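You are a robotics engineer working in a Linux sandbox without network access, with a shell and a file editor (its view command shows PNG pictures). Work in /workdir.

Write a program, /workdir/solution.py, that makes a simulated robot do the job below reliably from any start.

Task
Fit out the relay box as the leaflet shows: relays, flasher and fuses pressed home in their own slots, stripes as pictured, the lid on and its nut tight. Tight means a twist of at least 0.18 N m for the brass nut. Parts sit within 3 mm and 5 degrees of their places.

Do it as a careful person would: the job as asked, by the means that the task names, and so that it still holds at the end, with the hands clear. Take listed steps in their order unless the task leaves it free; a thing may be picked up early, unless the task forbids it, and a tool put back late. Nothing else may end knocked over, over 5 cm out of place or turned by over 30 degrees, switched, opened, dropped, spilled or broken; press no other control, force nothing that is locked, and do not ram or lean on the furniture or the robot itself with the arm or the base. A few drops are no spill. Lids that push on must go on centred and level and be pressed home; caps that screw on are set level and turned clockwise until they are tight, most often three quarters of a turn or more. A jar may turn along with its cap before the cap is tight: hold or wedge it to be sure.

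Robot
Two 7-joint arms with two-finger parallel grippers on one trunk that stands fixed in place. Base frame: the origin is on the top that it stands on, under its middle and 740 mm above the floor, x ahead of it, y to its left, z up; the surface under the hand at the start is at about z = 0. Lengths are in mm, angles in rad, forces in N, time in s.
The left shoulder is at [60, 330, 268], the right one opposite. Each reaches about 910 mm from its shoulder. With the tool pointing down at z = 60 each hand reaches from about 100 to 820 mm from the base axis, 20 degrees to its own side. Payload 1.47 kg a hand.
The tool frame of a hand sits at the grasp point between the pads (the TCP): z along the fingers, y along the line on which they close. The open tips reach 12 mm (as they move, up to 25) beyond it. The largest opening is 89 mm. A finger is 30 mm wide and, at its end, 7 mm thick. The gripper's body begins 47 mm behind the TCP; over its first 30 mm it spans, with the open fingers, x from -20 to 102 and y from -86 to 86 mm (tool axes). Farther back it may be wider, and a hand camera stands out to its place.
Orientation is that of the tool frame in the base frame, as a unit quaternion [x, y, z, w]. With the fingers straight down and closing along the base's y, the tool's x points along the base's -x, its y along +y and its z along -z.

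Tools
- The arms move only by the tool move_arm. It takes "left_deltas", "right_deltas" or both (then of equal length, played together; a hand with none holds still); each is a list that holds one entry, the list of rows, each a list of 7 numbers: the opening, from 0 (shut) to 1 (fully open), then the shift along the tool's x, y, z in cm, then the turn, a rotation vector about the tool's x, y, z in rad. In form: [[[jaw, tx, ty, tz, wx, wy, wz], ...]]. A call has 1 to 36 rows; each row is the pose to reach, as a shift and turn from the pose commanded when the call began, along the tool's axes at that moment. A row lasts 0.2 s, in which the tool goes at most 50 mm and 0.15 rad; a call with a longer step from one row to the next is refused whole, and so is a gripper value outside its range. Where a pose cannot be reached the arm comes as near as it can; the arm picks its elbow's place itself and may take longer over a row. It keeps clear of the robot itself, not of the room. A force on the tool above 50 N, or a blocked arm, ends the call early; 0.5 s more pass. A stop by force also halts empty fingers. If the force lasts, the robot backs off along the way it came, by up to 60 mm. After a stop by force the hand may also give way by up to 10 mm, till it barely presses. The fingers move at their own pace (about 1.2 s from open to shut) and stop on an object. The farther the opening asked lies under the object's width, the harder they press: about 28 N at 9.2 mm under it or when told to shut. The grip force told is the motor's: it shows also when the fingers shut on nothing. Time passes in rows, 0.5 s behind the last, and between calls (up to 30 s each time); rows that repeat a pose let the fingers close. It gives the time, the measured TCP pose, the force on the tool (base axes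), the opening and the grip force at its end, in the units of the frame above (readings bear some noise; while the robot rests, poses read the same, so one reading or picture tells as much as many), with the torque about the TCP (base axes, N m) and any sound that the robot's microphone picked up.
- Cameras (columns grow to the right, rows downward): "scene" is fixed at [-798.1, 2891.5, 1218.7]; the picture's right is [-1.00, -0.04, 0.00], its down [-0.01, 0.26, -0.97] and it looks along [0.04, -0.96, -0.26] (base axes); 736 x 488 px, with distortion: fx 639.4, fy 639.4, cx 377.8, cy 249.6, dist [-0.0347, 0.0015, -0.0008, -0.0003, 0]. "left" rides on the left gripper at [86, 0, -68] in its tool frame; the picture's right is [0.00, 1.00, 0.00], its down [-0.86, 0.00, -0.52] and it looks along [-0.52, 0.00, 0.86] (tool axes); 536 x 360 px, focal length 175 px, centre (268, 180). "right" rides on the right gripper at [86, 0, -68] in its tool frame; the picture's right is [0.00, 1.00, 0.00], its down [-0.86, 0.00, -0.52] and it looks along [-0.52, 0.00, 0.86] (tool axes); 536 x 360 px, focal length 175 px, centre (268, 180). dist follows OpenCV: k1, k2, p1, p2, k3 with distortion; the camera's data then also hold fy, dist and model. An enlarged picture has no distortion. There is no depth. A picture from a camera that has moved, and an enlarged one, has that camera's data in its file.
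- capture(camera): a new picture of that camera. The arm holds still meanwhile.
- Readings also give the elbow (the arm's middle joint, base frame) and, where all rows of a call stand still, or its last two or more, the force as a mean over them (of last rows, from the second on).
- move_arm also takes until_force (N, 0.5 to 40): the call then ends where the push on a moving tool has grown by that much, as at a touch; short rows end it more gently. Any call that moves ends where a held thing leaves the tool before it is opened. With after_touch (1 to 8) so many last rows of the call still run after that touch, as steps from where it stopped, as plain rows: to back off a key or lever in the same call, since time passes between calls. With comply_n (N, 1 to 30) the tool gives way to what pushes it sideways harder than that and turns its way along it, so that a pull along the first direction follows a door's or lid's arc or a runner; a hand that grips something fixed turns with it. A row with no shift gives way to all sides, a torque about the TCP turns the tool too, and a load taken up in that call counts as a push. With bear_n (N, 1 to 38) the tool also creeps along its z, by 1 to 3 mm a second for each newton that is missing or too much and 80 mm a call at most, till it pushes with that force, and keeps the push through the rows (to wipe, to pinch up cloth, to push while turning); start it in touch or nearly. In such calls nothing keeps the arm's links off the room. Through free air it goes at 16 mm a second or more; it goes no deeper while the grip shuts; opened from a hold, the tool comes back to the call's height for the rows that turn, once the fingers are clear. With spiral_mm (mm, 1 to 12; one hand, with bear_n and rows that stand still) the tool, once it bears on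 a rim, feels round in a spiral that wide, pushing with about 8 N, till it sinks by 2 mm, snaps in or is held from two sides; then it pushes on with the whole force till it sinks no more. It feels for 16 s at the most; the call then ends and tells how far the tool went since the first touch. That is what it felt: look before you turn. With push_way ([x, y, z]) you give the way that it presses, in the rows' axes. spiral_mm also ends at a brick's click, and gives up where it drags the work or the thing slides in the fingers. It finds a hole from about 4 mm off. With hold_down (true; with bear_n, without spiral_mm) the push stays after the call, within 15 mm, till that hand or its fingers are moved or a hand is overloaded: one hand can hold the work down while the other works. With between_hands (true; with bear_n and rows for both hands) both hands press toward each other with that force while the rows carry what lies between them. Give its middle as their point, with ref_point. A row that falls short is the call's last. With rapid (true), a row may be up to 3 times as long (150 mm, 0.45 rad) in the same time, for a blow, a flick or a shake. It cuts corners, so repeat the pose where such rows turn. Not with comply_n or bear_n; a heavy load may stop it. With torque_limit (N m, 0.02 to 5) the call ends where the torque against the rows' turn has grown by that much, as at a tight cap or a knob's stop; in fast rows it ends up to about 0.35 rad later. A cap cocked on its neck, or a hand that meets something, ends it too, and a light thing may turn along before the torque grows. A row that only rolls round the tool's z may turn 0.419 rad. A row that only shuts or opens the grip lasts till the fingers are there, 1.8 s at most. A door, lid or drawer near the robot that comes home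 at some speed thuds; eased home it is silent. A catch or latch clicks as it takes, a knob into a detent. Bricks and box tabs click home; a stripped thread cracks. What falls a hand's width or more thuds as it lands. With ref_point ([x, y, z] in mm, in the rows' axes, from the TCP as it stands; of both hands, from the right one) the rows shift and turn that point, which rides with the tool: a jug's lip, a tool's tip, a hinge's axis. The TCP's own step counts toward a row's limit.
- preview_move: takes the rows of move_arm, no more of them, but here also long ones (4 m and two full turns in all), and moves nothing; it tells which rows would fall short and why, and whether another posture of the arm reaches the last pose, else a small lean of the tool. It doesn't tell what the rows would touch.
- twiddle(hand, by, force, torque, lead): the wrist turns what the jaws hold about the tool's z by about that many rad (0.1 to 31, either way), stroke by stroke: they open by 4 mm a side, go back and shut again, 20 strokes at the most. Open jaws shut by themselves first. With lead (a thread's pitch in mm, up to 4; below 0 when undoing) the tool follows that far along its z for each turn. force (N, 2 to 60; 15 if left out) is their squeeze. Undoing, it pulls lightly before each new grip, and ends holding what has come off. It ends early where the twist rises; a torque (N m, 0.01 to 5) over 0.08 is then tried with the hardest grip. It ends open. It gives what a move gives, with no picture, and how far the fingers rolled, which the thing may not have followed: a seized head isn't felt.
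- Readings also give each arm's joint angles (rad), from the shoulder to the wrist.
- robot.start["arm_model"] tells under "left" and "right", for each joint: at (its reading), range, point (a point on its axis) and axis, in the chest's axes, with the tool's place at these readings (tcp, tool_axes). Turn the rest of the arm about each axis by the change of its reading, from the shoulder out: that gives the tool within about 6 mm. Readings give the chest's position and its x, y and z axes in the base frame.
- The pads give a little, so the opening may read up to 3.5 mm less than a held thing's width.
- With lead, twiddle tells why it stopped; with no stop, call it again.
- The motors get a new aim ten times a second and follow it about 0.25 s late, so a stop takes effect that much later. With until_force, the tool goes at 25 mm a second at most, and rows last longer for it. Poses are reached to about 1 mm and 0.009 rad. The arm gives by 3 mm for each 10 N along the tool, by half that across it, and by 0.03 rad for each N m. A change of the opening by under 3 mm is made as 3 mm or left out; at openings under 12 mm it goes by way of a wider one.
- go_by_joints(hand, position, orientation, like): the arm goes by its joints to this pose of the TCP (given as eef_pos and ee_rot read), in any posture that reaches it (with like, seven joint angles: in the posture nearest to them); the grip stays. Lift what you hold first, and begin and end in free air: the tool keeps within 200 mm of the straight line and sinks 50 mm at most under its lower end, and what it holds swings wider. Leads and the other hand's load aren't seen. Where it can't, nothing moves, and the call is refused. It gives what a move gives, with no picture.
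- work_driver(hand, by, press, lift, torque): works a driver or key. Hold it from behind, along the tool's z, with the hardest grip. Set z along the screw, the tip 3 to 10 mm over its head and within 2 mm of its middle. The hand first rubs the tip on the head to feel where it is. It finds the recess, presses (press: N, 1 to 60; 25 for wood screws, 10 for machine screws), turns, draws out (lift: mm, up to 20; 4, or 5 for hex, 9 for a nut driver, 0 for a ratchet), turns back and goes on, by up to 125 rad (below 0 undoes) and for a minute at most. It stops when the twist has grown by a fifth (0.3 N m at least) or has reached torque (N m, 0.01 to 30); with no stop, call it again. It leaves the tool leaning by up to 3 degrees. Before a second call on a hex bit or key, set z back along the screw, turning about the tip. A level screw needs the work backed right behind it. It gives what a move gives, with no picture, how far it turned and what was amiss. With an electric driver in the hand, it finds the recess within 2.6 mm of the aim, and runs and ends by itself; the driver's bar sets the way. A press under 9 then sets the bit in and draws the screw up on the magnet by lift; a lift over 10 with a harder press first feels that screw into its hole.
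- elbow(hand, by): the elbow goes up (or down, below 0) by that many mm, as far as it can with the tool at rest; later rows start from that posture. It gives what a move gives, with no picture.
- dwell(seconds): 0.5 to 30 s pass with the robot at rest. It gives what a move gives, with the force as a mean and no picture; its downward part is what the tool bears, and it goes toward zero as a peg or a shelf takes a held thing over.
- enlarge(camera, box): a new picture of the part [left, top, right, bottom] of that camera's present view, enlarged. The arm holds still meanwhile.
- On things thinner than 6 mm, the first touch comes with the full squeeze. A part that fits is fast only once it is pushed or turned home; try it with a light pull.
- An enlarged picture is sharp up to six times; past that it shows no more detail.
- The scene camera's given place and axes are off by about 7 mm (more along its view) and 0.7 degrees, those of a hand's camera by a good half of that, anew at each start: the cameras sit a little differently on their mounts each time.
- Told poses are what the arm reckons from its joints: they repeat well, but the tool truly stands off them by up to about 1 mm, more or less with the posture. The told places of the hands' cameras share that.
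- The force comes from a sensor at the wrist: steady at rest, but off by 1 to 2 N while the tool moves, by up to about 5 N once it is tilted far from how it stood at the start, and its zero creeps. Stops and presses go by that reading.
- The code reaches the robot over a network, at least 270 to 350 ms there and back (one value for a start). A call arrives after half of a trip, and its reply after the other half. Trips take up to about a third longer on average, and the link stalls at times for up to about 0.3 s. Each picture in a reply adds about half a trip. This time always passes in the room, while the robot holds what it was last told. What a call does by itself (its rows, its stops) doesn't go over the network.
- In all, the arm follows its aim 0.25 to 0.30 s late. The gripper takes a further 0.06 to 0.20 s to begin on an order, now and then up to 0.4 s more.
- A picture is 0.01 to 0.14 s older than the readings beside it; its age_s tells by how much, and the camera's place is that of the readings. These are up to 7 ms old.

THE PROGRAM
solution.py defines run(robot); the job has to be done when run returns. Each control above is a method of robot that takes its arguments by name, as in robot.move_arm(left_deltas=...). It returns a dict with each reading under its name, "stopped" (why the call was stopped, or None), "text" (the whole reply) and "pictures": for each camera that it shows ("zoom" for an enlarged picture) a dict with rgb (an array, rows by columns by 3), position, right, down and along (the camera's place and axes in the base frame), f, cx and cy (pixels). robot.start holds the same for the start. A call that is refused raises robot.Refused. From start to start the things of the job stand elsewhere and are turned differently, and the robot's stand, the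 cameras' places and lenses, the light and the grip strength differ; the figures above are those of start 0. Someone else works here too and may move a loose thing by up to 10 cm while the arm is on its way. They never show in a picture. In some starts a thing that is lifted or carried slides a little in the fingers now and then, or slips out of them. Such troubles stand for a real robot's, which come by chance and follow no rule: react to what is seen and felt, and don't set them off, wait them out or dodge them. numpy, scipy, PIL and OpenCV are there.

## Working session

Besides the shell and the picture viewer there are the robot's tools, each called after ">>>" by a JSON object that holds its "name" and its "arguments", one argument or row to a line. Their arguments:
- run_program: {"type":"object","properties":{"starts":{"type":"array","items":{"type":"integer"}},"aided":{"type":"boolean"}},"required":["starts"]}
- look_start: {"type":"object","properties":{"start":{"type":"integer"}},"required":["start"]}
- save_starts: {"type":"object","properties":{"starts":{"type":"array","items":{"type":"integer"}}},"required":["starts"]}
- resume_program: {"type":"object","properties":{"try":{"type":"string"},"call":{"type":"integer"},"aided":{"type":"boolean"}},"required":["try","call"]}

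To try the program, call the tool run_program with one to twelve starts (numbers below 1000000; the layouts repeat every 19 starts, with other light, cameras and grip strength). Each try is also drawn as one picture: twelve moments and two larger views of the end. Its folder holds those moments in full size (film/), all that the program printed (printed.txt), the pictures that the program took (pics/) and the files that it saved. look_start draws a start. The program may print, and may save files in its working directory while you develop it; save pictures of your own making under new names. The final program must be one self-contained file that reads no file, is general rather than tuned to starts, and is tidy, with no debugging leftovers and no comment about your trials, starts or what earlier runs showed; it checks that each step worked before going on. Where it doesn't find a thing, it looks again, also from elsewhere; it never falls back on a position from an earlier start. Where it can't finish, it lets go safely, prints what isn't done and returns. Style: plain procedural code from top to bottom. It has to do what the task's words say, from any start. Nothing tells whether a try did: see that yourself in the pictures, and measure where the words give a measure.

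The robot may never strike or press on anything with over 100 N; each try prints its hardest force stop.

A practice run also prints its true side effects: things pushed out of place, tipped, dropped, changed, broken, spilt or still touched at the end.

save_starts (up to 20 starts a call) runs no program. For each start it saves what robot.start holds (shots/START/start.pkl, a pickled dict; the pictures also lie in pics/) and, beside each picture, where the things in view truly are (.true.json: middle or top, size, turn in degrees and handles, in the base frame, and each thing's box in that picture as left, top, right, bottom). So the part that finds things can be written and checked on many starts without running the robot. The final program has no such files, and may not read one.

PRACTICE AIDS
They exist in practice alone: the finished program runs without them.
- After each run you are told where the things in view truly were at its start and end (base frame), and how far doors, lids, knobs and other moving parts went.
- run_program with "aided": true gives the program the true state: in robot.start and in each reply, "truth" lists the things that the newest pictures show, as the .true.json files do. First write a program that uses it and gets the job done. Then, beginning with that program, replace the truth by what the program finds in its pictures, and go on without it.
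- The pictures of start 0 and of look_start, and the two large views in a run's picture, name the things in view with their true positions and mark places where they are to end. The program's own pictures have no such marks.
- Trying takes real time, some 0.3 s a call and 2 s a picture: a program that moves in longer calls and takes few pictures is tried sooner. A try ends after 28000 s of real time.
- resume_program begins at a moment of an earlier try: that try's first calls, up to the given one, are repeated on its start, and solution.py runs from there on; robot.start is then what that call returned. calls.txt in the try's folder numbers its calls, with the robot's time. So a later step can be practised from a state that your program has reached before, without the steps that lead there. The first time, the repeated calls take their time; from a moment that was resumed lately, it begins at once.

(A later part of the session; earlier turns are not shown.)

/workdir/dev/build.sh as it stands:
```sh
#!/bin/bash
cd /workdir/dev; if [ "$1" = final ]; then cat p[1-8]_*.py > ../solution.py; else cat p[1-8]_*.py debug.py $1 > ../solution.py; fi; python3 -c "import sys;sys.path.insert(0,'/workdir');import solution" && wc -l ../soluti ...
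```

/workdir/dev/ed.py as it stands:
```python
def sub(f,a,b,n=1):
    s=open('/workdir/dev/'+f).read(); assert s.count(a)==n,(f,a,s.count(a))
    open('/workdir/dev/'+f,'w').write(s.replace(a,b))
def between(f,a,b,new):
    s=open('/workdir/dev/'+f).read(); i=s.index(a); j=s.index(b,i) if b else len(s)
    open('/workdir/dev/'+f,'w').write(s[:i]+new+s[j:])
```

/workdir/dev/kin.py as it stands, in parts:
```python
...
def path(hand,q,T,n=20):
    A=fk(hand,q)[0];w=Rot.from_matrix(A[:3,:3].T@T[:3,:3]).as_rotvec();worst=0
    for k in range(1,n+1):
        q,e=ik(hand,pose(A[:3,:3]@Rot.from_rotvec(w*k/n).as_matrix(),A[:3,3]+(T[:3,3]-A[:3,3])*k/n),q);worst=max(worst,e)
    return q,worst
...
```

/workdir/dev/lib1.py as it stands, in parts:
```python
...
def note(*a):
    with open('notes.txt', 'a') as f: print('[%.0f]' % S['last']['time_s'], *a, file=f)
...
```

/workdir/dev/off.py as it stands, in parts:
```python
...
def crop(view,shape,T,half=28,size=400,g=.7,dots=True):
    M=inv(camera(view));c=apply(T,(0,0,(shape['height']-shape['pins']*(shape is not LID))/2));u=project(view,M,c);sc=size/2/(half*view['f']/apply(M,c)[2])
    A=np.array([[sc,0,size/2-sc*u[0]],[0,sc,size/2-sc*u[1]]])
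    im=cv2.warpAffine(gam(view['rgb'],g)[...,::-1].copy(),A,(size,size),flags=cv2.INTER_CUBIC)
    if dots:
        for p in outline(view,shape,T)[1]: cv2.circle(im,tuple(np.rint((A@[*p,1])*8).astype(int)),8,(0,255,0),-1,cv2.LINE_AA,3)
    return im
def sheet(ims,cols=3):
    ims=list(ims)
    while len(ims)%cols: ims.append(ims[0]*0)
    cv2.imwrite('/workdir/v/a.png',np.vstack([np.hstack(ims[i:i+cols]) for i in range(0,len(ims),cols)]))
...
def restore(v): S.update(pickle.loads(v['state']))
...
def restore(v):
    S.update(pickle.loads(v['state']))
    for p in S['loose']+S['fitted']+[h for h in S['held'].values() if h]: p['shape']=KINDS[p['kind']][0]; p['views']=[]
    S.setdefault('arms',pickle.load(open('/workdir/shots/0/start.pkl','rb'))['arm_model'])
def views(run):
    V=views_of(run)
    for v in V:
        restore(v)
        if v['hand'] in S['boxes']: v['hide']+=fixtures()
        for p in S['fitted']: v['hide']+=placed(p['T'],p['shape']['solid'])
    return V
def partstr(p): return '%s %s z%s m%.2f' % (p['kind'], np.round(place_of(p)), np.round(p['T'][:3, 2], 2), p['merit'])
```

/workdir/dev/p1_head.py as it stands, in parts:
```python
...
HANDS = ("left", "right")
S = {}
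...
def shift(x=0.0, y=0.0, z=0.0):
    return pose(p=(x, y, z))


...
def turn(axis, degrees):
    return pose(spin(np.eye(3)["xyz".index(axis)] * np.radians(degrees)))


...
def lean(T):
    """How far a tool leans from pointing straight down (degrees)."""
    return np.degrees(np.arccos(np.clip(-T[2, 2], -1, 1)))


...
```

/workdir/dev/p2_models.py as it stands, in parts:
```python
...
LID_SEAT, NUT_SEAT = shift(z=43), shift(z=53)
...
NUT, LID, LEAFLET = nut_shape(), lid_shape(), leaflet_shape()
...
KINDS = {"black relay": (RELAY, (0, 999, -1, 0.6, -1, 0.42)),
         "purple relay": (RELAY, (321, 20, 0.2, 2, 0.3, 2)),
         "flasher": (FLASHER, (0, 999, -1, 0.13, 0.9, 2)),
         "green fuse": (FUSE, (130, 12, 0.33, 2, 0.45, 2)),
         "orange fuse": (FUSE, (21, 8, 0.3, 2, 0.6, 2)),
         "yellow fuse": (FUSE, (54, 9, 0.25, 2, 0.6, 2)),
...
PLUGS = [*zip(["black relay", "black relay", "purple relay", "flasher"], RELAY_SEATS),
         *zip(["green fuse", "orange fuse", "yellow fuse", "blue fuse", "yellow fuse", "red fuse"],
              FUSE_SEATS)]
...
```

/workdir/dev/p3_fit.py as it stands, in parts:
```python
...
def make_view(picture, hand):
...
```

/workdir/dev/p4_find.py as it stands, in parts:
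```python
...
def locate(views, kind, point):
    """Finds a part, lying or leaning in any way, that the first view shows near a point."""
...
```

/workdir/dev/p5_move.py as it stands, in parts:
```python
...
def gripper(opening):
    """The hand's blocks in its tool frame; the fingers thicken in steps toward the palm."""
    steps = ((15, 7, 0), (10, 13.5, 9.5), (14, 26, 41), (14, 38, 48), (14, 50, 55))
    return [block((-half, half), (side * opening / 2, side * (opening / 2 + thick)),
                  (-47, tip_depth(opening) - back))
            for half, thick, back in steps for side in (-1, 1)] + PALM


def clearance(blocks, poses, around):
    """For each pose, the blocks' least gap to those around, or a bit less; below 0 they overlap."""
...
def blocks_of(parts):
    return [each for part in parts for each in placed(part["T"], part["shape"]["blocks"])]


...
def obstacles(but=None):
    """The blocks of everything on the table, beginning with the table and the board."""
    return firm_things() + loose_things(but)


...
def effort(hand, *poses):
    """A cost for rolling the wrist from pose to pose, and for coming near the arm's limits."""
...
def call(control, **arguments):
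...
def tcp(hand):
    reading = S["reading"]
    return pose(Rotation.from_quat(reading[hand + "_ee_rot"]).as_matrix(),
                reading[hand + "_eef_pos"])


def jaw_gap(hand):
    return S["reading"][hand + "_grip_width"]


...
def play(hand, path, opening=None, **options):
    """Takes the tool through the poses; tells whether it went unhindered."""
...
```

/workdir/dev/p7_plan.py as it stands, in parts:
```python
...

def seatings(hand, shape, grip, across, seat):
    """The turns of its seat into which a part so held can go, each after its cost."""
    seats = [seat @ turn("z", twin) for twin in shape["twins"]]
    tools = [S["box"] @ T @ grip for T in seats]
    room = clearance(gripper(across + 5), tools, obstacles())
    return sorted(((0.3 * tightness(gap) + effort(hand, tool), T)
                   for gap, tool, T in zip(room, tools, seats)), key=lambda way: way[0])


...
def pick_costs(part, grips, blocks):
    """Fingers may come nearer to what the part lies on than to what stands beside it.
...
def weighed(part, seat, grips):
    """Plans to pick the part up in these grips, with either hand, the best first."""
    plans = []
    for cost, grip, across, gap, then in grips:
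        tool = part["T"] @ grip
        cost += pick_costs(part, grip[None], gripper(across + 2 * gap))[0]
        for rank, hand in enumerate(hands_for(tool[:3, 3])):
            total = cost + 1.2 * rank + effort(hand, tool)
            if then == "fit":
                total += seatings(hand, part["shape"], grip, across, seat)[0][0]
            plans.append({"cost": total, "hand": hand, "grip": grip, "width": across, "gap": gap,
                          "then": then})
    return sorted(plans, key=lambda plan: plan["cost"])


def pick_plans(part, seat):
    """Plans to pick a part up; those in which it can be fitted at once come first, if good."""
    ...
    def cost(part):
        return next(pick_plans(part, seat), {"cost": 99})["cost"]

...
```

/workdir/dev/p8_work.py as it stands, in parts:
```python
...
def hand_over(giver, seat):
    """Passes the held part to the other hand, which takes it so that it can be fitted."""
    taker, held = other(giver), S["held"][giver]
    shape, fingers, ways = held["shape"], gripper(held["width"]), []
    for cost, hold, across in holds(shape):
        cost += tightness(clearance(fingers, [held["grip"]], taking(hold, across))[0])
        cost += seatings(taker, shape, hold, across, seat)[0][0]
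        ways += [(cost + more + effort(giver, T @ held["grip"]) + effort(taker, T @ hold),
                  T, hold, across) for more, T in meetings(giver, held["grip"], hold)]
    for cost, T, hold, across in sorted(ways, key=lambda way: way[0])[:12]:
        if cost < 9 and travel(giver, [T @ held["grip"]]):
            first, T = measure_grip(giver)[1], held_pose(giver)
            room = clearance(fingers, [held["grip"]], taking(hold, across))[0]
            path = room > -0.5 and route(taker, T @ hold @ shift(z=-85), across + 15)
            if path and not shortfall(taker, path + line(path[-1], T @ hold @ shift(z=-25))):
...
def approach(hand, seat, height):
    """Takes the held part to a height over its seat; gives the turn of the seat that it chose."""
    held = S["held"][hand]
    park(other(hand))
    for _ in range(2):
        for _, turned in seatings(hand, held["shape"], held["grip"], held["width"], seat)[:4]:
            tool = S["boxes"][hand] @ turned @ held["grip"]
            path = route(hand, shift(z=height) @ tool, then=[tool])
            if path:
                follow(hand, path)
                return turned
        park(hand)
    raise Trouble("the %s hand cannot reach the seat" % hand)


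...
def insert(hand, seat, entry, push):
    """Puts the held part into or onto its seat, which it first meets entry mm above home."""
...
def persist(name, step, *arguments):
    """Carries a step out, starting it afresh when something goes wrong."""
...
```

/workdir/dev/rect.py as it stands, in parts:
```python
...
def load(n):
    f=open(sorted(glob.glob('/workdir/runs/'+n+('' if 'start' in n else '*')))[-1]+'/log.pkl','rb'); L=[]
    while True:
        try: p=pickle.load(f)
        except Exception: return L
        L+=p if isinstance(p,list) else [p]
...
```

```bash
cd /workdir; grep -n '\*' runs/024_start45/notes.txt | sed -e 's/  */ /g' | cut -c1-170 | awk '/STEP fitting the lid/{p=1} p' | head -40
```

```text
943:[1248 #756] *STEP fitting the lid
959:[1260 #764] *examine lid [ 293. -244. 69.] -> lid [ 294. -244. 69.] z[0. 0. 1.] m0.83 19.8s
966:[1292 #771] *picked lid r fit cost 0.7 w40 gap4.5 [ 293.7 -243.2 88.9] l0 c-174
968:[1296 #773] *TROUBLE in hover the lid slipped out of the fingers
980:[1306 #780] *examine lid [334. -18. 115.] -> lid [318. -32. 108.] z[-0.28 -0.36 0.89] m0.73 14.9s
982:[1326 #782] *no way lid 0s
983:[1326 #782] *nudge lid [318. -32. 108.] z[-0.28 -0.36 0.89] m0.73 False lid [318. -32. 108.] z[-0.28 -0.36 0.89] m0.73 0s
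984:[1326 #782] *TROUBLE in fit_lid there is no way to get at the lid
992:[1330 #790] *survey left ((-40, 290, 300), 90, 15) 39.4s 
1003:[1383 #800] *survey right ((-40, 290, 300), 90, 15) 31.4s 
1015:[1421 #805] *examine lid [318. -29. 102.] -> lid [318. -32. 108.] z[-0.27 -0.36 0.89] m0.65 13.8s
1017:[1440 #807] *no way lid 0s
1018:[1440 #807] *nudge lid [318. -32. 108.] z[-0.27 -0.36 0.89] m0.65 False lid [318. -32. 108.] z[-0.27 -0.36 0.89] m0.65 0s
1019:[1440 #807] *TROUBLE in fit_lid there is no way to get at the lid
1032:[1447 #812] *examine lid [ 54. -30. 51.] -> None 20.9s
1041:[1477 #822] *survey left ((-110, 170, 300), 170, 15) 49.3s 
1052:[1536 #832] *survey right ((-110, 170, 300), 170, 15) 44.1s 
1067:[1588 #837] *examine lid [318. -32. 105.] -> lid [318. -32. 108.] z[-0.28 -0.36 0.89] m0.72 23.4s
1069:[1616 #839] *no way lid 0s
1070:[1616 #839] *nudge lid [318. -32. 108.] z[-0.28 -0.36 0.89] m0.72 False lid [318. -32. 108.] z[-0.28 -0.36 0.89] m0.72 0s
1071:[1616 #839] *TROUBLE in fit_lid there is no way to get at the lid
1082:[1622 #844] *examine lid [319. -27. 96.] -> lid [318. -32. 108.] z[-0.28 -0.36 0.89] m0.71 17.6s
1084:[1644 #846] *no way lid 0s
1085:[1644 #846] *nudge lid [318. -32. 108.] z[-0.28 -0.36 0.89] m0.71 False lid [318. -32. 108.] z[-0.28 -0.36 0.89] m0.71 0s
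1086:[1644 #846] *TROUBLE in fit_lid there is no way to get at the lid
1106:[1649 #851] *examine lid [216. 501. 51.] -> None 25.1s
1118:[1681 #856] *examine lid [301. 31. 69.] -> lid [320. -32. 108.] z[-0.33 -0.4 0.85] m0.70 17.6s
1132:[1708 #863] *examine lid [320. -32. 108.] -> lid [318. -32. 109.] z[-0.28 -0.36 0.89] m0.73 20.9s
1134:[1733 #865] *no way lid 0s
1135:[1733 #865] *nudge lid [318. -32. 109.] z[-0.28 -0.36 0.89] m0.73 False lid [318. -32. 109.] z[-0.28 -0.36 0.89] m0.73 0s
1136:[1733 #865] *TROUBLE in fit_lid there is no way to get at the lid
1152:[1738 #870] *examine lid [303. 131. 79.] -> None 24.0s
1165:[1765 #875] *examine lid [321. 51. 78.] -> None 20.5s
1180:[1796 #882] *examine lid [315. 5. 107.] -> lid [318. -32. 108.] z[-0.3 -0.35 0.89] m0.59 19.5s
1193:[1819 #887] *examine lid [318. -32. 108.] -> lid [318. -32. 108.] z[-0.28 -0.36 0.89] m0.75 18.5s
1195:[1843 #889] *no way lid 0s
1196:[1843 #889] *nudge lid [318. -32. 108.] z[-0.28 -0.36 0.89] m0.75 False lid [318. -32. 108.] z[-0.28 -0.36 0.89] m0.75 0s
1197:[1843 #889] *TROUBLE in fit_lid there is no way to get at the lid
1214:[1849 #894] *examine lid [376. 65. 154.] -> None 24.9s
1222:[1879 #902] *survey left ((20, 120, 260), 45, 25) 37.3s 
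```

View /workdir/runs/024_start45/film.png

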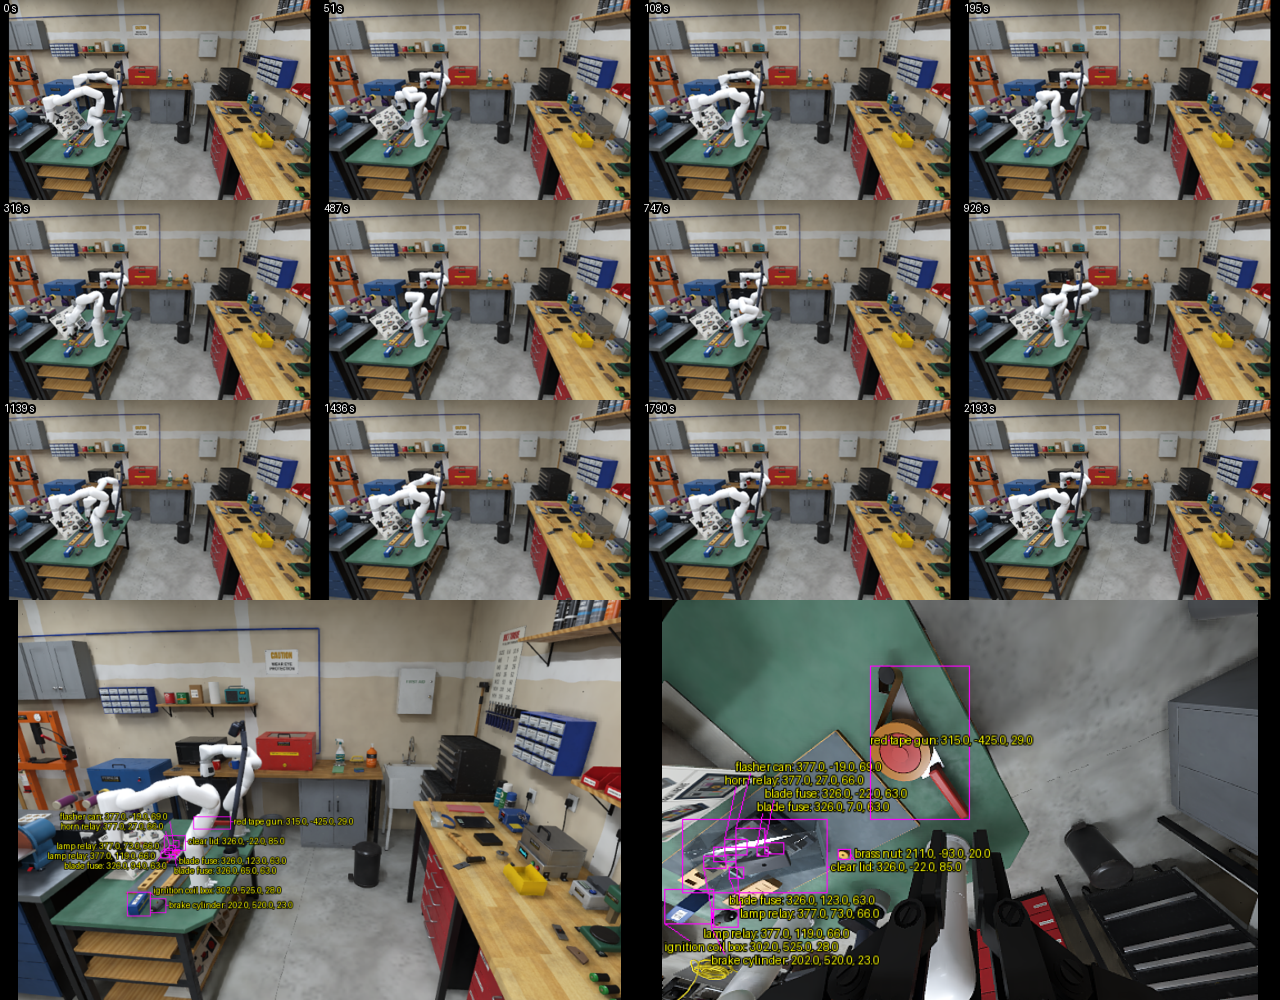

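```bash
cd /workdir && sed -n 960,984p runs/024_start45/notes.txt | cut -c1-260; cat dev/t13.py
```

```text
[1282 #766] mv3 r [ 293.4 -243.5  144.4] l0 c-174 F [-1.6, -0.7, 0.2] w 49.3 g 0.0 q 0.2 -0.7 0.2 2.9 0.1 1.0 0.2 
[1282 #767] pic 149 r pick_up
[1288 #768] mv20 r [ 293.6 -243.2   88.9] l0 c-174 F [-0.7, -0.3, 0.5] w 49.3 g 0.0 q 0.2 -0.6 0.2 3.0 0.1 0.7 0.2 {'until_force': 6}
[1290 #769] mv1 r [ 293.5 -243.2   88.9] l0 c-174 F [-0.4, -0.7, 0.5] w 40.0 g 28.1 q 0.2 -0.6 0.2 3.0 0.1 0.7 0.2 
[1291 #770] mv3 r [ 293.7 -243.3  109.1] l0 c-174 F [-0.7, -0.1, -1.5] w 40.0 g 28.1 q 0.2 -0.6 0.2 3.0 0.1 0.8 0.2 
[1292 #771] mv1 r [ 293.8 -243.2  139.3] l0 c-174 F [-0.6, -0.3, -1.2] w 40.0 g 27.7 q 0.2 -0.7 0.2 2.9 0.1 0.9 0.2 
[1292 #771] *picked lid r fit cost 0.7 w40 gap4.5 [ 293.7 -243.2   88.9] l0 c-174
[1296 #773] mv17 r [333.8 -17.7 240.4] l0 c-109 F [-1.1, -0.6, 0.3] w 0.0 g 15.3 q 0.5 -0.2 0.3 2.2 0.1 1.1 -0.4  stopped in row 13 (right hand): the held thing left the tool; the commanded pose is now the measured one
[1296 #773] *TROUBLE in hover the lid slipped out of the fingers
[1299 #775] mv13 r [ 319.9 -520.9  339.6] l0 c150 F [-0.7, -0.2, 0.8] w 14.7 g 0.1 q -0.2 -0.6 -0.3 2.2 -0.2 1.5 0.1 
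[1304 #777] mv11 r [297.5 -83.2 291.9] l0 c-120 F [0.0, -0.4, 0.4] w 60.1 g 0.0 q 0.5 -0.5 0.3 2.3 0.1 1.3 -0.4 
[1304 #778] pic 150 r close_views
[1306 #779] mv2 r [337.4  -9.  293.6] l0 c-120 F [-0.7, -0.2, 0.4] w 60.1 g 0.1 q 0.5 -0.2 0.4 2.0 0.1 1.3 -0.2 
[1306 #780] pic 151 r close_views
[1306 #780] locate lid [318. -32. 108.] z[-0.28 -0.36  0.89] m0.73 2.3s
[1306 #780] locate lid [300.  33.  64.] z[-0.9   0.01  0.43] m0.30 2.2s
[1306 #780] locate lid [338. -10. 175.] z[-0.71  0.05  0.7 ] m0.27 2.0s
[1306 #780] locate lid [352.  63. 134.] z[-0.2   0.    0.98] m0.42 1.3s
[1306 #780] locate nut [295.  77.  41.] z[ 1.   -0.03 -0.02] m0.26 1.2s
[1306 #780] locate nut [298.  82.  58.] z[ 0.95 -0.3  -0.13] m0.35 1.0s
[1306 #780] *examine lid [334. -18. 115.] -> lid [318. -32. 108.] z[-0.28 -0.36  0.89] m0.73 14.9s
[1326 #782] mv12 r [ 322.4 -518.5  340.1] l0 c150 F [-0.9, -0.3, 0.7] w 14.7 g 0.1 q -0.2 -0.6 -0.3 2.2 -0.2 1.5 0.1 
[1326 #782] *no way lid 0s
[1326 #782] *nudge lid [318. -32. 108.] z[-0.28 -0.36  0.89] m0.73 False lid [318. -32. 108.] z[-0.28 -0.36  0.89] m0.73 0s
[1326 #782] *TROUBLE in fit_lid there is no way to get at the lid
exec(open('/workdir/dev/off.py').read())
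def toolstr(T): return '%s l%.0f c%.0f' % (np.round(T[:3, 3], 1), lean(T), np.degrees(np.arctan2(-T[1, 0], -T[0, 0])))
V=views(sys.argv[1]); v=V[int(sys.argv[2])]; restore(v); kind=sys.argv[3]
S['missed']=[]
part=[p for p in S['loose'] if p['kind']==kind][-1]; print(partstr(part))
seat=dict(PLUGS+[('nut',NUT_SEAT),('lid',LID_SEAT)])[kind]
for p in list(pick_plans(part,seat))[:24]:
    T=part['T']@p['grip']; ob=obstacles(but=part); g=gripper(p['width']+2*p['gap'])
    C=np.array([[clearance([b],[shift(z=2.3)@T],[o])[0] for o in ob] for b in g]); C[:,:2]=99
    k=np.argsort(C.ravel())[:3]
    print('%.1f'%p['cost'],p['hand'][0],p['then'],p['width'],p['gap'],toolstr(T),[(*map(int,np.unravel_index(i,C.shape)),round(float(C.ravel()[i]),1)) for i in k])
```

```bash
cd /workdir && cat > dev/t34.py <<'EOF'
exec(open('/workdir/dev/off.py').read())
def toolstr(T): return '%s l%.0f c%.0f' % (np.round(T[:3, 3], 1), lean(T), np.degrees(np.arctan2(-T[1, 0], -T[0, 0])))
V=views('024_start45'); a,b=V[150],V[151]; restore(b); S['missed']=[]
part=locate([a,b],'lid',np.array([318.,-32,108])); print(partstr(part)); S['loose']=[p for p in S['loose'] if p['kind']!='lid']+[part]
for p in list(pick_plans(part,LID_SEAT))[:8]:
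    T=part['T']@p['grip']; ob=obstacles(but=part); g=gripper(p['width']+2*p['gap'])
    print('%.1f'%p['cost'],p['hand'][0],p['then'],p['width'],p['gap'],toolstr(T),'pick %.1f'%pick_costs(part,p['grip'][None],g)[0],'effort %.1f'%effort(p['hand'],T),'seat %.1f'%seatings(p['hand'],LID,p['grip'],p['width'],LID_SEAT)[0][0],
      'room', clearance(g,[T@shift(z=-55)],obstacles()).round(1), clearance(g,[T],part and blocks_of([part])).round(1))
sheet([crop(v,LID,part['T'],half=130,size=600) for v in (a,b)],2)
EOF
python3 dev/t34.py
```

```text
lid [318. -32. 108.] z[-0.28 -0.36  0.89] m0.73
97.9 r fit 40 4.5 [312.2 -39.4 126.3] l27 c-129 pick 1.0 effort 0.0 seat 96.8 room [44.7] [2.6]
97.9 r fit 40 4.5 [311.5 -40.3 128.6] l27 c-129 pick 0.6 effort 0.0 seat 96.8 room [47.2] [4.5]
98.2 r fit 40 2.5 [312.2 -39.4 126.3] l27 c-129 pick 1.4 effort 0.0 seat 96.8 room [44.] [2.1]
98.4 r fit 40 2.5 [311.5 -40.3 128.6] l27 c-129 pick 1.1 effort 0.0 seat 96.8 room [46.5] [2.5]
98.7 r fit 40 1.5 [312.2 -39.4 126.3] l27 c-129 pick 1.9 effort 0.0 seat 96.8 room [43.7] [1.5]
98.8 r fit 40 4.5 [312.2 -39.4 126.3] l27 c51 pick 1.0 effort 0.9 seat 96.8 room [44.7] [2.6]
98.8 r fit 40 4.5 [311.5 -40.3 128.6] l27 c51 pick 0.6 effort 0.9 seat 96.8 room [47.2] [4.5]
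99.1 r fit 40 2.5 [312.2 -39.4 126.3] l27 c51 pick 1.4 effort 0.9 seat 96.8 room [44.] [2.1]
```

View /workdir/v/a.png

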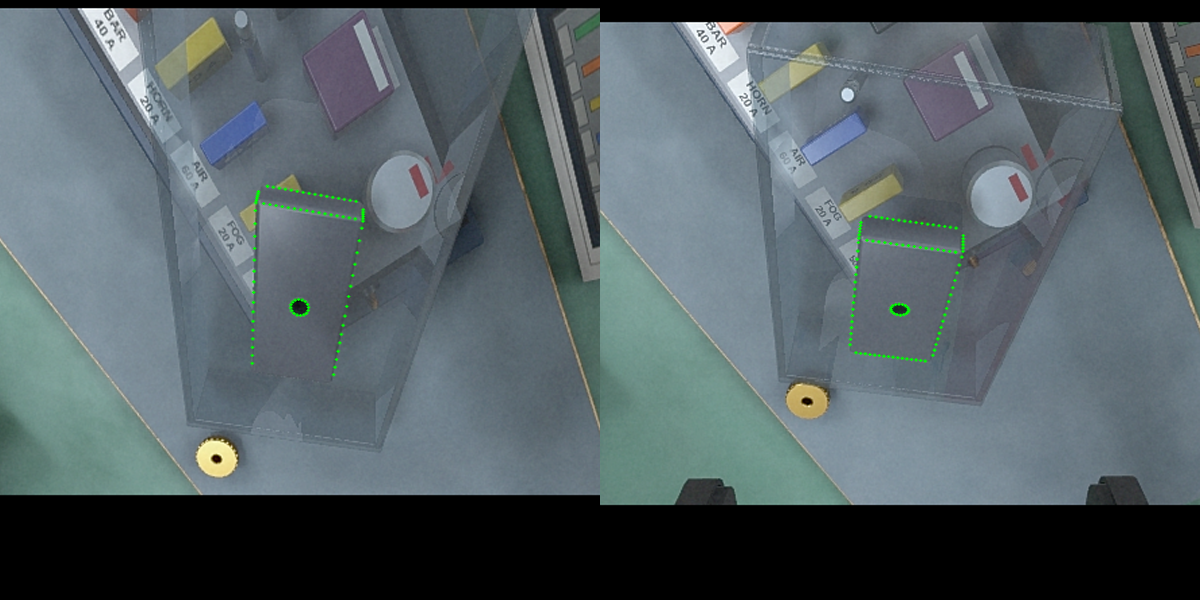

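```bash
cd /workdir && python3 - <<'EOF'
exec(open('/workdir/dev/ed.py').read())
sub('p7_plan.py','''def seatings(hand, shape, grip, across, seat):
    """The turns of its seat into which a part so held can go, each after its cost."""
    seats = [seat @ turn("z", twin) for twin in shape["twins"]]
    tools = [S["box"] @ T @ grip for T in seats]
    room = clearance(gripper(across + 5), tools, obstacles())
''','''def seatings(hand, part, grip, across, seat):
    """The turns of its seat into which a part so held can go, each after its cost."""
    seats = [seat @ turn("z", twin) for twin in part["shape"]["twins"]]
    tools = [S["box"] @ T @ grip for T in seats]
    room = clearance(gripper(across + 5), tools, obstacles(but=part))
''')
sub('p7_plan.py','seatings(hand, part["shape"], grip','seatings(hand, part, grip')
sub('p8_work.py','seatings(taker, shape, hold','seatings(taker, held, hold')
sub('p8_work.py','seatings(hand, held["shape"], held["grip"]','seatings(hand, held, held["grip"]')
EOF
grep -n "seatings" dev/*.py | cut -c1-150; ls dev; for f in dev/x*.py; do echo "== $f"; head -30 $f; done | head -120
```

```text
dev/p7_plan.py:30:def seatings(hand, part, grip, across, seat):
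dev/p7_plan.py:130:                total += seatings(hand, part, grip, across, seat)[0][0]
dev/p8_work.py:191:        cost += seatings(taker, held, hold, across, seat)[0][0]
dev/p8_work.py:249:        for _, turned in seatings(hand, held, held["grip"], held["width"], seat)[:4]:
dev/t28.py:11:    b= seatings(taker, shape, hold, across, seat)[0][0]
dev/t34.py:7:    print('%.1f'%p['cost'],p['hand'][0],p['then'],p['width'],p['gap'],toolstr(T),'pick %.1f'%pick_costs(part,p['grip'][None],g)[0],'effor
build.sh
debug.py
deckfit.py
e1.py
e2.py
e3.py
e4.py
e_common.py
ed.py
kin.py
kin2.py
lay.py
lib0.py
lib1.py
mock.py
mock2.py
n.sh
off.py
p1_head.py
p2_models.py
p3_fit.py
p4_find.py
p5_move.py
p6_look.py
p7_plan.py
p8_work.py
rect.py
sheet.py
slides.py
stress.py
t1.py
t10.py
t11.py
t12.py
t13.py
t14.py
t15.py
t16.py
t17.py
t18.py
t19.py
t2.py
t20.py
t21.py
t22.py
t23.py
t24.py
t25.py
t26.py
t27.py
t28.py
t3.py
t30.py
t31.py
t32.py
t33.py
t34.py
t4.py
t5.py
t6.py
t7.py
t8.py
t9.py
x1.py
x2.py
x3.py
x4.py
x5.py
x6.py
== dev/x1.py

def _run(robot):
    S.update(robot=robot, reading=robot.start, arms=robot.start["arm_model"], aim={}, opening={},
             lens={}, white={}, boxes={}, mount_error={}, held={}, loose=[], hints=[], fitted=[],
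             missed=[], used=[], snaps=0)
    for hand in HANDS:
        lens = make_view(robot.start["pictures"][hand], hand)
        S["lens"][hand] = dict(lens, mount=inv(tcp(hand)) @ lens["told"])
        S["aim"][hand], S["opening"][hand] = tcp(hand), width(hand)
        S["mount_error"][hand], S["held"][hand] = np.eye(4), None
    for hand in HANDS:
        move(hand, down((380, 270 * side_of(hand), 380), 25 * side_of(hand), 15))
    S["box"] = find_box()
    S["leaflet"] = S["box"] @ shift(110, 0, -DECK_HEIGHT)
    for hand in HANDS:
        s = side_of(hand)
        note('*go', travel(hand, [down((320, s * 520, 300), s * 225)], 15), S['reading'][hand + '_joint angles'], S['reading'][hand + '_elbow'])
    for hand in HANDS:
        s = side_of(hand)
        call('capture', camera=hand)
        look(hand, S['box'][:3, 3] + (0, 0, 25), 100)
        for x, y, z in ((320, 520, 340), (320, 520, 380), (320, 520, 420), (320, 520, 460), (320, 570, 340), (380, 520, 380), (260, 520, 340)):
            T = down((x, s * y, z), s * 225)
            A = S['aim'][hand]
            path = line(A, T) + line(T, T @ turn('z', 120)) + line(T @ turn('z', 120), T) + line(T, T @ turn('z', -120))
            note('*try', hand, x, y, z, str(shortfall(hand, path))[:200])
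    for hand in HANDS:
        s = side_of(hand)
        note('*go', travel(hand, [down((320, s * 520, 340), s * 220)], 15), S['reading'][hand + '_joint angles'], S['reading'][hand + '_elbow'])
        call('capture', camera=hand)
== dev/x2.py
PLUGS = [PLUGS[0], PLUGS[4]]
== dev/x3.py

PLUGS = [PLUGS[0], PLUGS[4]]
def fit_lid(kind, seat):
    for k in range(4):
        try:
            recover()
            set_down(fetch("nut", NUT_SEAT))
        except Trouble as e:
            pass
def fit_nut(kind, seat):
    pass
== dev/x4.py

import re
def _run(robot):
    S.update(robot=robot, reading=robot.start, arms=robot.start["arm_model"], aim={}, opening={},
             lens={}, white={}, boxes={}, mount_error={}, held={}, loose=[], hints=[], fitted=[],
             missed=[], used=[], snaps=0)
    for hand in HANDS:
        S["aim"][hand], S["opening"][hand] = tcp(hand), width(hand)
        S["mount_error"][hand], S["held"][hand] = np.eye(4), None
    for hand in HANDS:
        move(hand, down((380, 270 * side_of(hand), 380), 25 * side_of(hand), 15))
    S["box"] = shift(297, 0, 58); S["leaflet"] = S["box"] @ shift(125, 0, -DECK_HEIGHT)
    for hand in HANDS: park(hand)
    out = open('reach.txt', 'w')
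    for hand, centre, azs in (("right", (60, -330), (-40, 0, 45, 90)), ("left", (60, -330), (0, 45, 90)), ("right", (0, 0), (0, -45, 45)), ("left", (60, 330), (0, -45, -90))):
        park(other(hand))
        travel(hand, [down((330, 0.6 * centre[1], 250), 90 * side_of(hand))], 36)
        for az in azs:
            for roll in (0, 90, 180, 270):
                res = []
                for ln in (0, 15, 30, 45, 60):
                    def at(r, z): return shift(*centre, 0) @ turn("z", az) @ shift(r, 0, z) @ turn("y", ln) @ down((0, 0, 0), roll)
                    first = line(S["aim"][hand], at(250, 120), step=120)
                    first = first[::-1 - len(first) // 5][::-1] + [at(200, 40)]
                    rs = np.arange(180, 40, -5)
                    reply = S["robot"].preview_move(**rows_for(hand, first + [at(r, 40) for r in rs]))
                    m = re.search(r'\(row (\d+): ([^;]*);', reply["text"])
                    k = int(m[1]) - 1 - len(first) if m else None
                    res.append('%s%s' % ('ok' if k is None else 'pre' if k < 0 else rs[k] + 5, '' if not m or 'body' in m[2] else '[' + m[2][:14] + ']'))
                print(hand[0], centre, 'az', az, 'roll', roll, *res, file=out, flush=True)
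== dev/x5.py

# drop test: each part is let go once, somewhere on its way
PLUGS = [PLUGS[0], PLUGS[3], PLUGS[4], PLUGS[5]]
DROPPED = set()
_follow = follow
def follow(hand, path, opening=None):
    held = S["held"][hand]
    if held and held["kind"] not in DROPPED:
        rng = np.random.default_rng(int(S["reading"]["time_s"] * 10))
        caller = [f.name for f in traceback.extract_stack()]
        if "approach" in caller or rng.random() < 0.5:
            DROPPED.add(held["kind"])
            k = min(len(path), 1 + int(rng.random() * 1.25 * len(path)))
            _follow(hand, path[:k])
            note('*DROP', held["kind"], toolstr(tcp(hand)))
            S["opening"][hand] = held["width"] + 8
            play(hand, [S["aim"][hand]] * 3)
            S["opening"][hand] = 0
            play(hand, [S["aim"][hand]])
            if k == len(path): return
            path = path[k:]
    _follow(hand, path, opening)
== dev/x6.py

def run(robot):
    import cv2
    def shot(name):
        p = robot.enlarge(camera="left", box=[188, 130, 348, 240])["pictures"]["zoom"]
        cv2.imwrite(name + ".png", p["rgb"][..., ::-1])
    shot("a0")
    for k, w in enumerate((33, 30, 27, 23, 0)):
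        r = robot.move_arm(left_deltas=[[[w / 88.9, 0, 0, 0, 0, 0, 0]]])
        print(w, r["left_grip_width"], r["left_gripper_force"], r["left_force"], r["left_eef_pos"])
        shot("a%d" % (k + 1))
```

```bash
cd /workdir && sed -n 936,950p runs/024_start45/notes.txt | cut -c1-200; sed -n 752,760p runs/024_start45/calls.txt | cut -c1-150; cat > dev/mkresume.py <<'EOF'
"""mkresume.py RUN PIC -> dev/x_state.py : replaces begin() by a restore of the logged state"""
import sys,pickle,base64,zlib
sys.path.insert(0,'/workdir/dev')
from rect import load
p=load(sys.argv[1])[int(sys.argv[2])]
st=pickle.loads(p['state']); st.pop('reading')
st['arms']=pickle.load(open('/workdir/shots/0/start.pkl','rb'))['arm_model']
open('/workdir/dev/x_state.py','w').write('''
import base64, zlib
def begin(robot):
    S.update(pickle.loads(zlib.decompress(base64.b64decode(%r))))
    S.update(robot=robot, reading=robot.start, lens={}, used=[], searches=0, snaps=0)
    for p in S['loose'] + S['fitted'] + S['hints'] + [h for h in S['held'].values() if h]:
        p['shape'] = KINDS[p['kind']][0]; p['views'] = []
    for hand in HANDS:
        lens = make_view(call('capture', camera=hand)["pictures"][hand], hand)
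        S["lens"][hand] = dict(lens, mount=inv(tcp(hand)) @ lens["told"])
        S["aim"][hand], S["opening"][hand] = tcp(hand), 0 if S['held'][hand] else jaw_gap(hand)
''' % base64.b64encode(zlib.compress(pickle.dumps(st))))
EOF
cat > dev/x7.py <<'EOF'

# lid drop test: the lid is let go several times, somewhere on its way
PLUGS_ALL = PLUGS
FRACS = [0.72, 0.5, 0.85, 0.62, 1.0]
_follow = follow
def follow(hand, path, opening=None):
    held = S["held"][hand]
    if held and held["kind"] == "lid" and FRACS and "approach" in [f.name for f in traceback.extract_stack()]:
        k = max(1, int(FRACS.pop(0) * len(path)))
        _follow(hand, path[:k])
        note('*DROP', held["kind"], toolstr(tcp(hand)))
        S["opening"][hand] = held["width"] + 8
        play(hand, [S["aim"][hand]] * 3)
        S["opening"][hand] = 0
        play(hand, [S["aim"][hand]])
    _follow(hand, path, opening)
def _run(robot):
    begin(robot)
    try:
        persist("lid", fit_lid, "lid", LID_SEAT)
        persist("nut", fit_nut, "nut", NUT_SEAT)
    except Trouble as e:
        print(e)
EOF
grep -n "pic 14[4-8]" runs/024_start45/notes.txt
```

```text
[1243 #751] mv16 r [324.5 -23.1 104. ] l0 c-0 F [-0.5, -0.4, 0.9] w 0.0 g 22.7 q 1.2 -0.0 -0.3 2.5 -0.0 0.7 -2.3 {'until_force': 5} stopped in row 8 (right hand): the force on the tool changed by as m
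[1244 #752] mv1 r [324.6 -22.7 103.9] l0 c-0 F [-3.2, -3.1, 9.5] w 0.0 g 22.5 q 1.2 -0.0 -0.3 2.5 0.0 0.7 -2.3 
[1245 #753] mv1 r [324.6 -22.8 103.9] l0 c-0 F [-2.0, -2.7, 10.7] w 0.0 g 22.1 q 1.2 -0.0 -0.3 2.5 0.0 0.7 -2.3 
[1246 #754] mv1 r [324.5 -22.9 103.9] l0 c-0 F [-1.7, -2.4, 13.8] w 0.0 g 21.9 q 1.2 -0.0 -0.3 2.5 0.0 0.7 -2.3 
[1247 #755] mv1 r [324.4 -23.1 104. ] l0 c-0 F [-0.7, -0.2, 1.3] w 0.0 g 22.5 q 1.2 -0.0 -0.3 2.5 -0.0 0.7 -2.3 
[1248 #756] mv1 r [323.8 -23.5 133.6] l0 c-0 F [-0.1, -0.4, 0.5] w 0.0 g 22.3 q 1.1 -0.1 -0.3 2.4 -0.0 0.8 -2.3 
[1248 #756] *top 0.7 snaps 10
[1248 #756] *STEP fitting the lid
[1254 #758] mv21 r [ 321.  -424.9  300.8] l0 c-170 F [-0.7, -0.3, 0.8] w 14.7 g 0.2 q 0.1 -0.7 -0.3 2.4 -0.2 1.4 -0.3 
[1256 #759] mv5 r [ 320.4 -520.1  340.6] l0 c150 F [-0.4, -0.1, 0.3] w 14.7 g 0.0 q -0.2 -0.6 -0.3 2.2 -0.2 1.5 0.1 
[1259 #761] mv8 r [ 227.4 -281.7  247.3] l0 c-150 F [-0.5, -0.4, 0.6] w 60.5 g 0.0 q 0.3 -1.2 -0.0 2.8 -0.0 1.5 -0.2 
[1259 #762] pic 147 r close_views
[1260 #763] mv2 r [ 302.2 -238.7  246.2] l0 c-150 F [-0.4, -0.4, 0.8] w 60.5 g 0.1 q 0.3 -0.8 0.0 2.6 0.0 1.3 -0.2 
[1260 #764] pic 148 r close_views
[1260 #764] locate lid [ 294. -244.   69.] z[0. 0. 1.] m0.83 1.8s
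752 1244.1 s move_arm
753 1245.2 s move_arm
754 1246.3 s move_arm
755 1247.3 s move_arm
756 1248.3 s move_arm
757 1248.7 s preview_move
758 1253.8 s move_arm
759 1255.7 s move_arm
760 1256.0 s preview_move
906:[1213 #728] pic 144 r measure_grip
908:[1213 #729] pic 145 r measure_grip
909:[1213 #730] pic 146 l measure_grip
947:[1259 #762] pic 147 r close_views
949:[1260 #764] pic 148 r close_views
```

```bash
cd /workdir && python3 dev/mkresume.py 024_start45 150 && dev/build.sh "x_state.py x7.py"
```

```text
2000 ../solution.py
```

>>> {"name": "resume_program", "arguments": {
  "try": "024_start45",
  "call": 773,
  "aided": true
}}

```text
start 45: the program ran to its end; ended at 2719 s after 356 calls; force stops 0; side effects: none; picture: runs/025_start45/film.png
truly, at the start (base frame, mm): clear lid middle [295.0, -243.0, 43.0], turned -174.0 degrees; blade fuse middle [364.0, 424.0, 17.0], turned 89.0 degrees; blade fuse middle [440.0, 404.0, 17.0], turned 6.0 degrees; blade fuse middle [413.0, 321.0, 17.0], turned -59.0 degrees; blade fuse middle [284.0, 344.0, 17.0], turned -78.0 degrees; blade fuse middle [315.0, 388.0, 17.0], turned 5.0 degrees; blade fuse middle [284.0, 408.0, 17.0], turned 46.0 degrees; lamp relay middle [362.0, 375.0, 38.0], turned -90.0 degrees; lamp relay middle [362.0, 207.0, 38.0], turned 0.0 degrees; horn relay middle [362.0, 319.0, 38.0], turned -180.0 degrees; flasher can middle [362.0, 263.0, 41.0], turned -90.0 degrees; brass nut middle [211.0, -93.0, 20.0], turned -82.0 degrees; ignition coil box middle [302.0, 525.0, 28.0], turned -84.0 degrees; brake cylinder middle [202.0, 520.0, 23.0], turned -102.0 degrees; wiring leaflet middle [567.0, 88.0, 133.0], turned -92.0 degrees; relay box middle [347.0, 50.0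, 69.0], turned -90.0 degrees
truly, at the end (base frame, mm): clear lid middle [134.0, 52.0, 31.0], turned -87.0 degrees; blade fuse middle [326.0, 123.0, 63.0], turned 90.0 degrees; blade fuse middle [326.0, 94.0, 63.0], turned 90.0 degrees; blade fuse middle [326.0, 65.0, 63.0], turned 90.0 degrees; blade fuse middle [326.0, 36.0, 63.0], turned 90.0 degrees; blade fuse middle [326.0, 7.0, 63.0], turned 90.0 degrees; blade fuse middle [326.0, -22.0, 63.0], turned 90.0 degrees; lamp relay middle [377.0, 119.0, 66.0], turned -91.0 degrees; lamp relay middle [377.0, 73.0, 66.0], turned -90.0 degrees; horn relay middle [377.0, 27.0, 66.0], turned -91.0 degrees; flasher can middle [377.0, -19.0, 69.0], turned -90.0 degrees; brass nut middle [211.0, -93.0, 20.0], turned -82.0 degrees; ignition coil box middle [302.0, 525.0, 28.0], turned -84.0 degrees; red tape gun middle [315.0, -425.0, 29.0], turned 0.0 degrees; brake cylinder middle [202.0, 520.0, 23.0], turned -102.0 degrees
While lid, the lid slipped out of the fingers.
While lid, the lid slipped out of the fingers.
While lid, there is no way to get at the lid.
While lid, the lid is nowhere to be seen.
While lid, the lid is nowhere to be seen.
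While lid, the lid is nowhere to be seen.
While lid, the lid is nowhere to be seen.
While lid, the lid is nowhere to be seen.
While lid, the lid is nowhere to be seen.
While lid, the lid is nowhere to be seen.
lid went wrong every time
```

```bash
cd /workdir; grep -n '\*' runs/025_start45/notes.txt | sed -e 's/  */ /g' | cut -c1-170 | head -44
```

```text
3:[1296 #2] *STEP lid
15:[1307 #9] *examine lid [334. -18. 115.] -> lid [318. -32. 108.] z[-0.29 -0.36 0.89] m0.72 15.9s
22:[1337 #16] *picked lid r fit cost 1.1 w40 gap4.5 [311.8 -39.3 125.7] l27 c-129
24:[1340 #18] *DROP lid [336.3 27.4 240. ] l6 c-99
27:[1343 #20] *TROUBLE in hover the lid slipped out of the fingers
41:[1353 #27] *examine lid [338. 29. 128.] -> lid [288. 64. 108.] z[-0.49 0.05 0.87] m0.59 19.4s
53:[1376 #32] *examine lid [288. 64. 108.] -> lid [287. 63. 109.] z[-0.52 0.04 0.85] m0.65 17.5s
60:[1406 #39] *picked lid l fit cost 2.0 w40 gap4.5 [277. 64. 126.3] l32 c106
62:[1409 #41] *DROP lid [299.2 58.7 240.1] l18 c100
65:[1412 #43] *TROUBLE in hover the lid slipped out of the fingers
78:[1422 #50] *examine lid [305. 58. 138.] -> None 15.8s
86:[1442 #58] *survey left ((-40, 290, 300), 90, 15) 36.8s 
97:[1490 #68] *survey right ((-40, 290, 300), 90, 15) 25.7s 
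118:[1529 #75] *examine lid [159. 77. 49.] -> None 23.8s
126:[1557 #83] *survey left ((-110, 170, 300), 170, 15) 36.6s 
137:[1602 #93] *survey right ((-110, 170, 300), 170, 15) 36.4s 
151:[1650 #100] *examine lid [302. 27. 59.] -> None 13.6s
167:[1675 #107] *examine lid [303. -34. 87.] -> None 20.4s
180:[1699 #112] *examine lid [315. -6. 133.] -> None 17.0s
203:[1726 #119] *examine lid [215. 504. 49.] -> None 29.0s
219:[1760 #124] *examine lid [303. 131. 79.] -> None 20.8s
234:[1785 #129] *examine lid [327. 66. 113.] -> None 18.2s
242:[1808 #137] *survey left ((20, 120, 260), 45, 25) 33.4s 
256:[1860 #150] *survey right ((20, 120, 260), 45, 25) 28.7s 
274:[1904 #158] *examine lid [381. 91. 92.] -> None 16.2s
289:[1931 #165] *examine lid [304. -21. 59.] -> None 14.9s
301:[1956 #172] *examine lid [206. 82. 130.] -> None 12.8s
321:[1975 #177] *examine lid [223. 480. 61.] -> None 21.1s
333:[2003 #182] *examine lid [386. 42. 63.] -> None 15.5s
339:[2022 #188] *survey left ((55, 230, 370), 25, 17) 9.5s 
350:[2050 #198] *survey right ((55, 230, 370), 25, 17) 9.2s 
373:[2072 #206] *examine lid [222. 489. 70.] -> None 21.3s
381:[2098 #214] *survey left ((-40, 290, 300), 90, 15) 31.5s 
392:[2142 #224] *survey right ((-40, 290, 300), 90, 15) 24.5s 
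414:[2180 #231] *examine lid [154. 72. 50.] -> None 23.7s
422:[2208 #239] *survey left ((-110, 170, 300), 170, 15) 34.1s 
433:[2252 #249] *survey right ((-110, 170, 300), 170, 15) 31.2s 
446:[2296 #256] *examine lid [303. 26. 70.] -> None 11.0s
462:[2318 #263] *examine lid [303. -36. 106.] -> None 18.8s
477:[2348 #270] *examine lid [315. 43. 126.] -> None 17.5s
497:[2372 #275] *examine lid [220. 488. 70.] -> None 23.7s
511:[2402 #280] *examine lid [325. 78. 134.] -> None 18.3s
519:[2425 #288] *survey left ((20, 120, 260), 45, 25) 33.4s 
532:[2475 #300] *survey right ((20, 120, 260), 45, 25) 34.1s 
```

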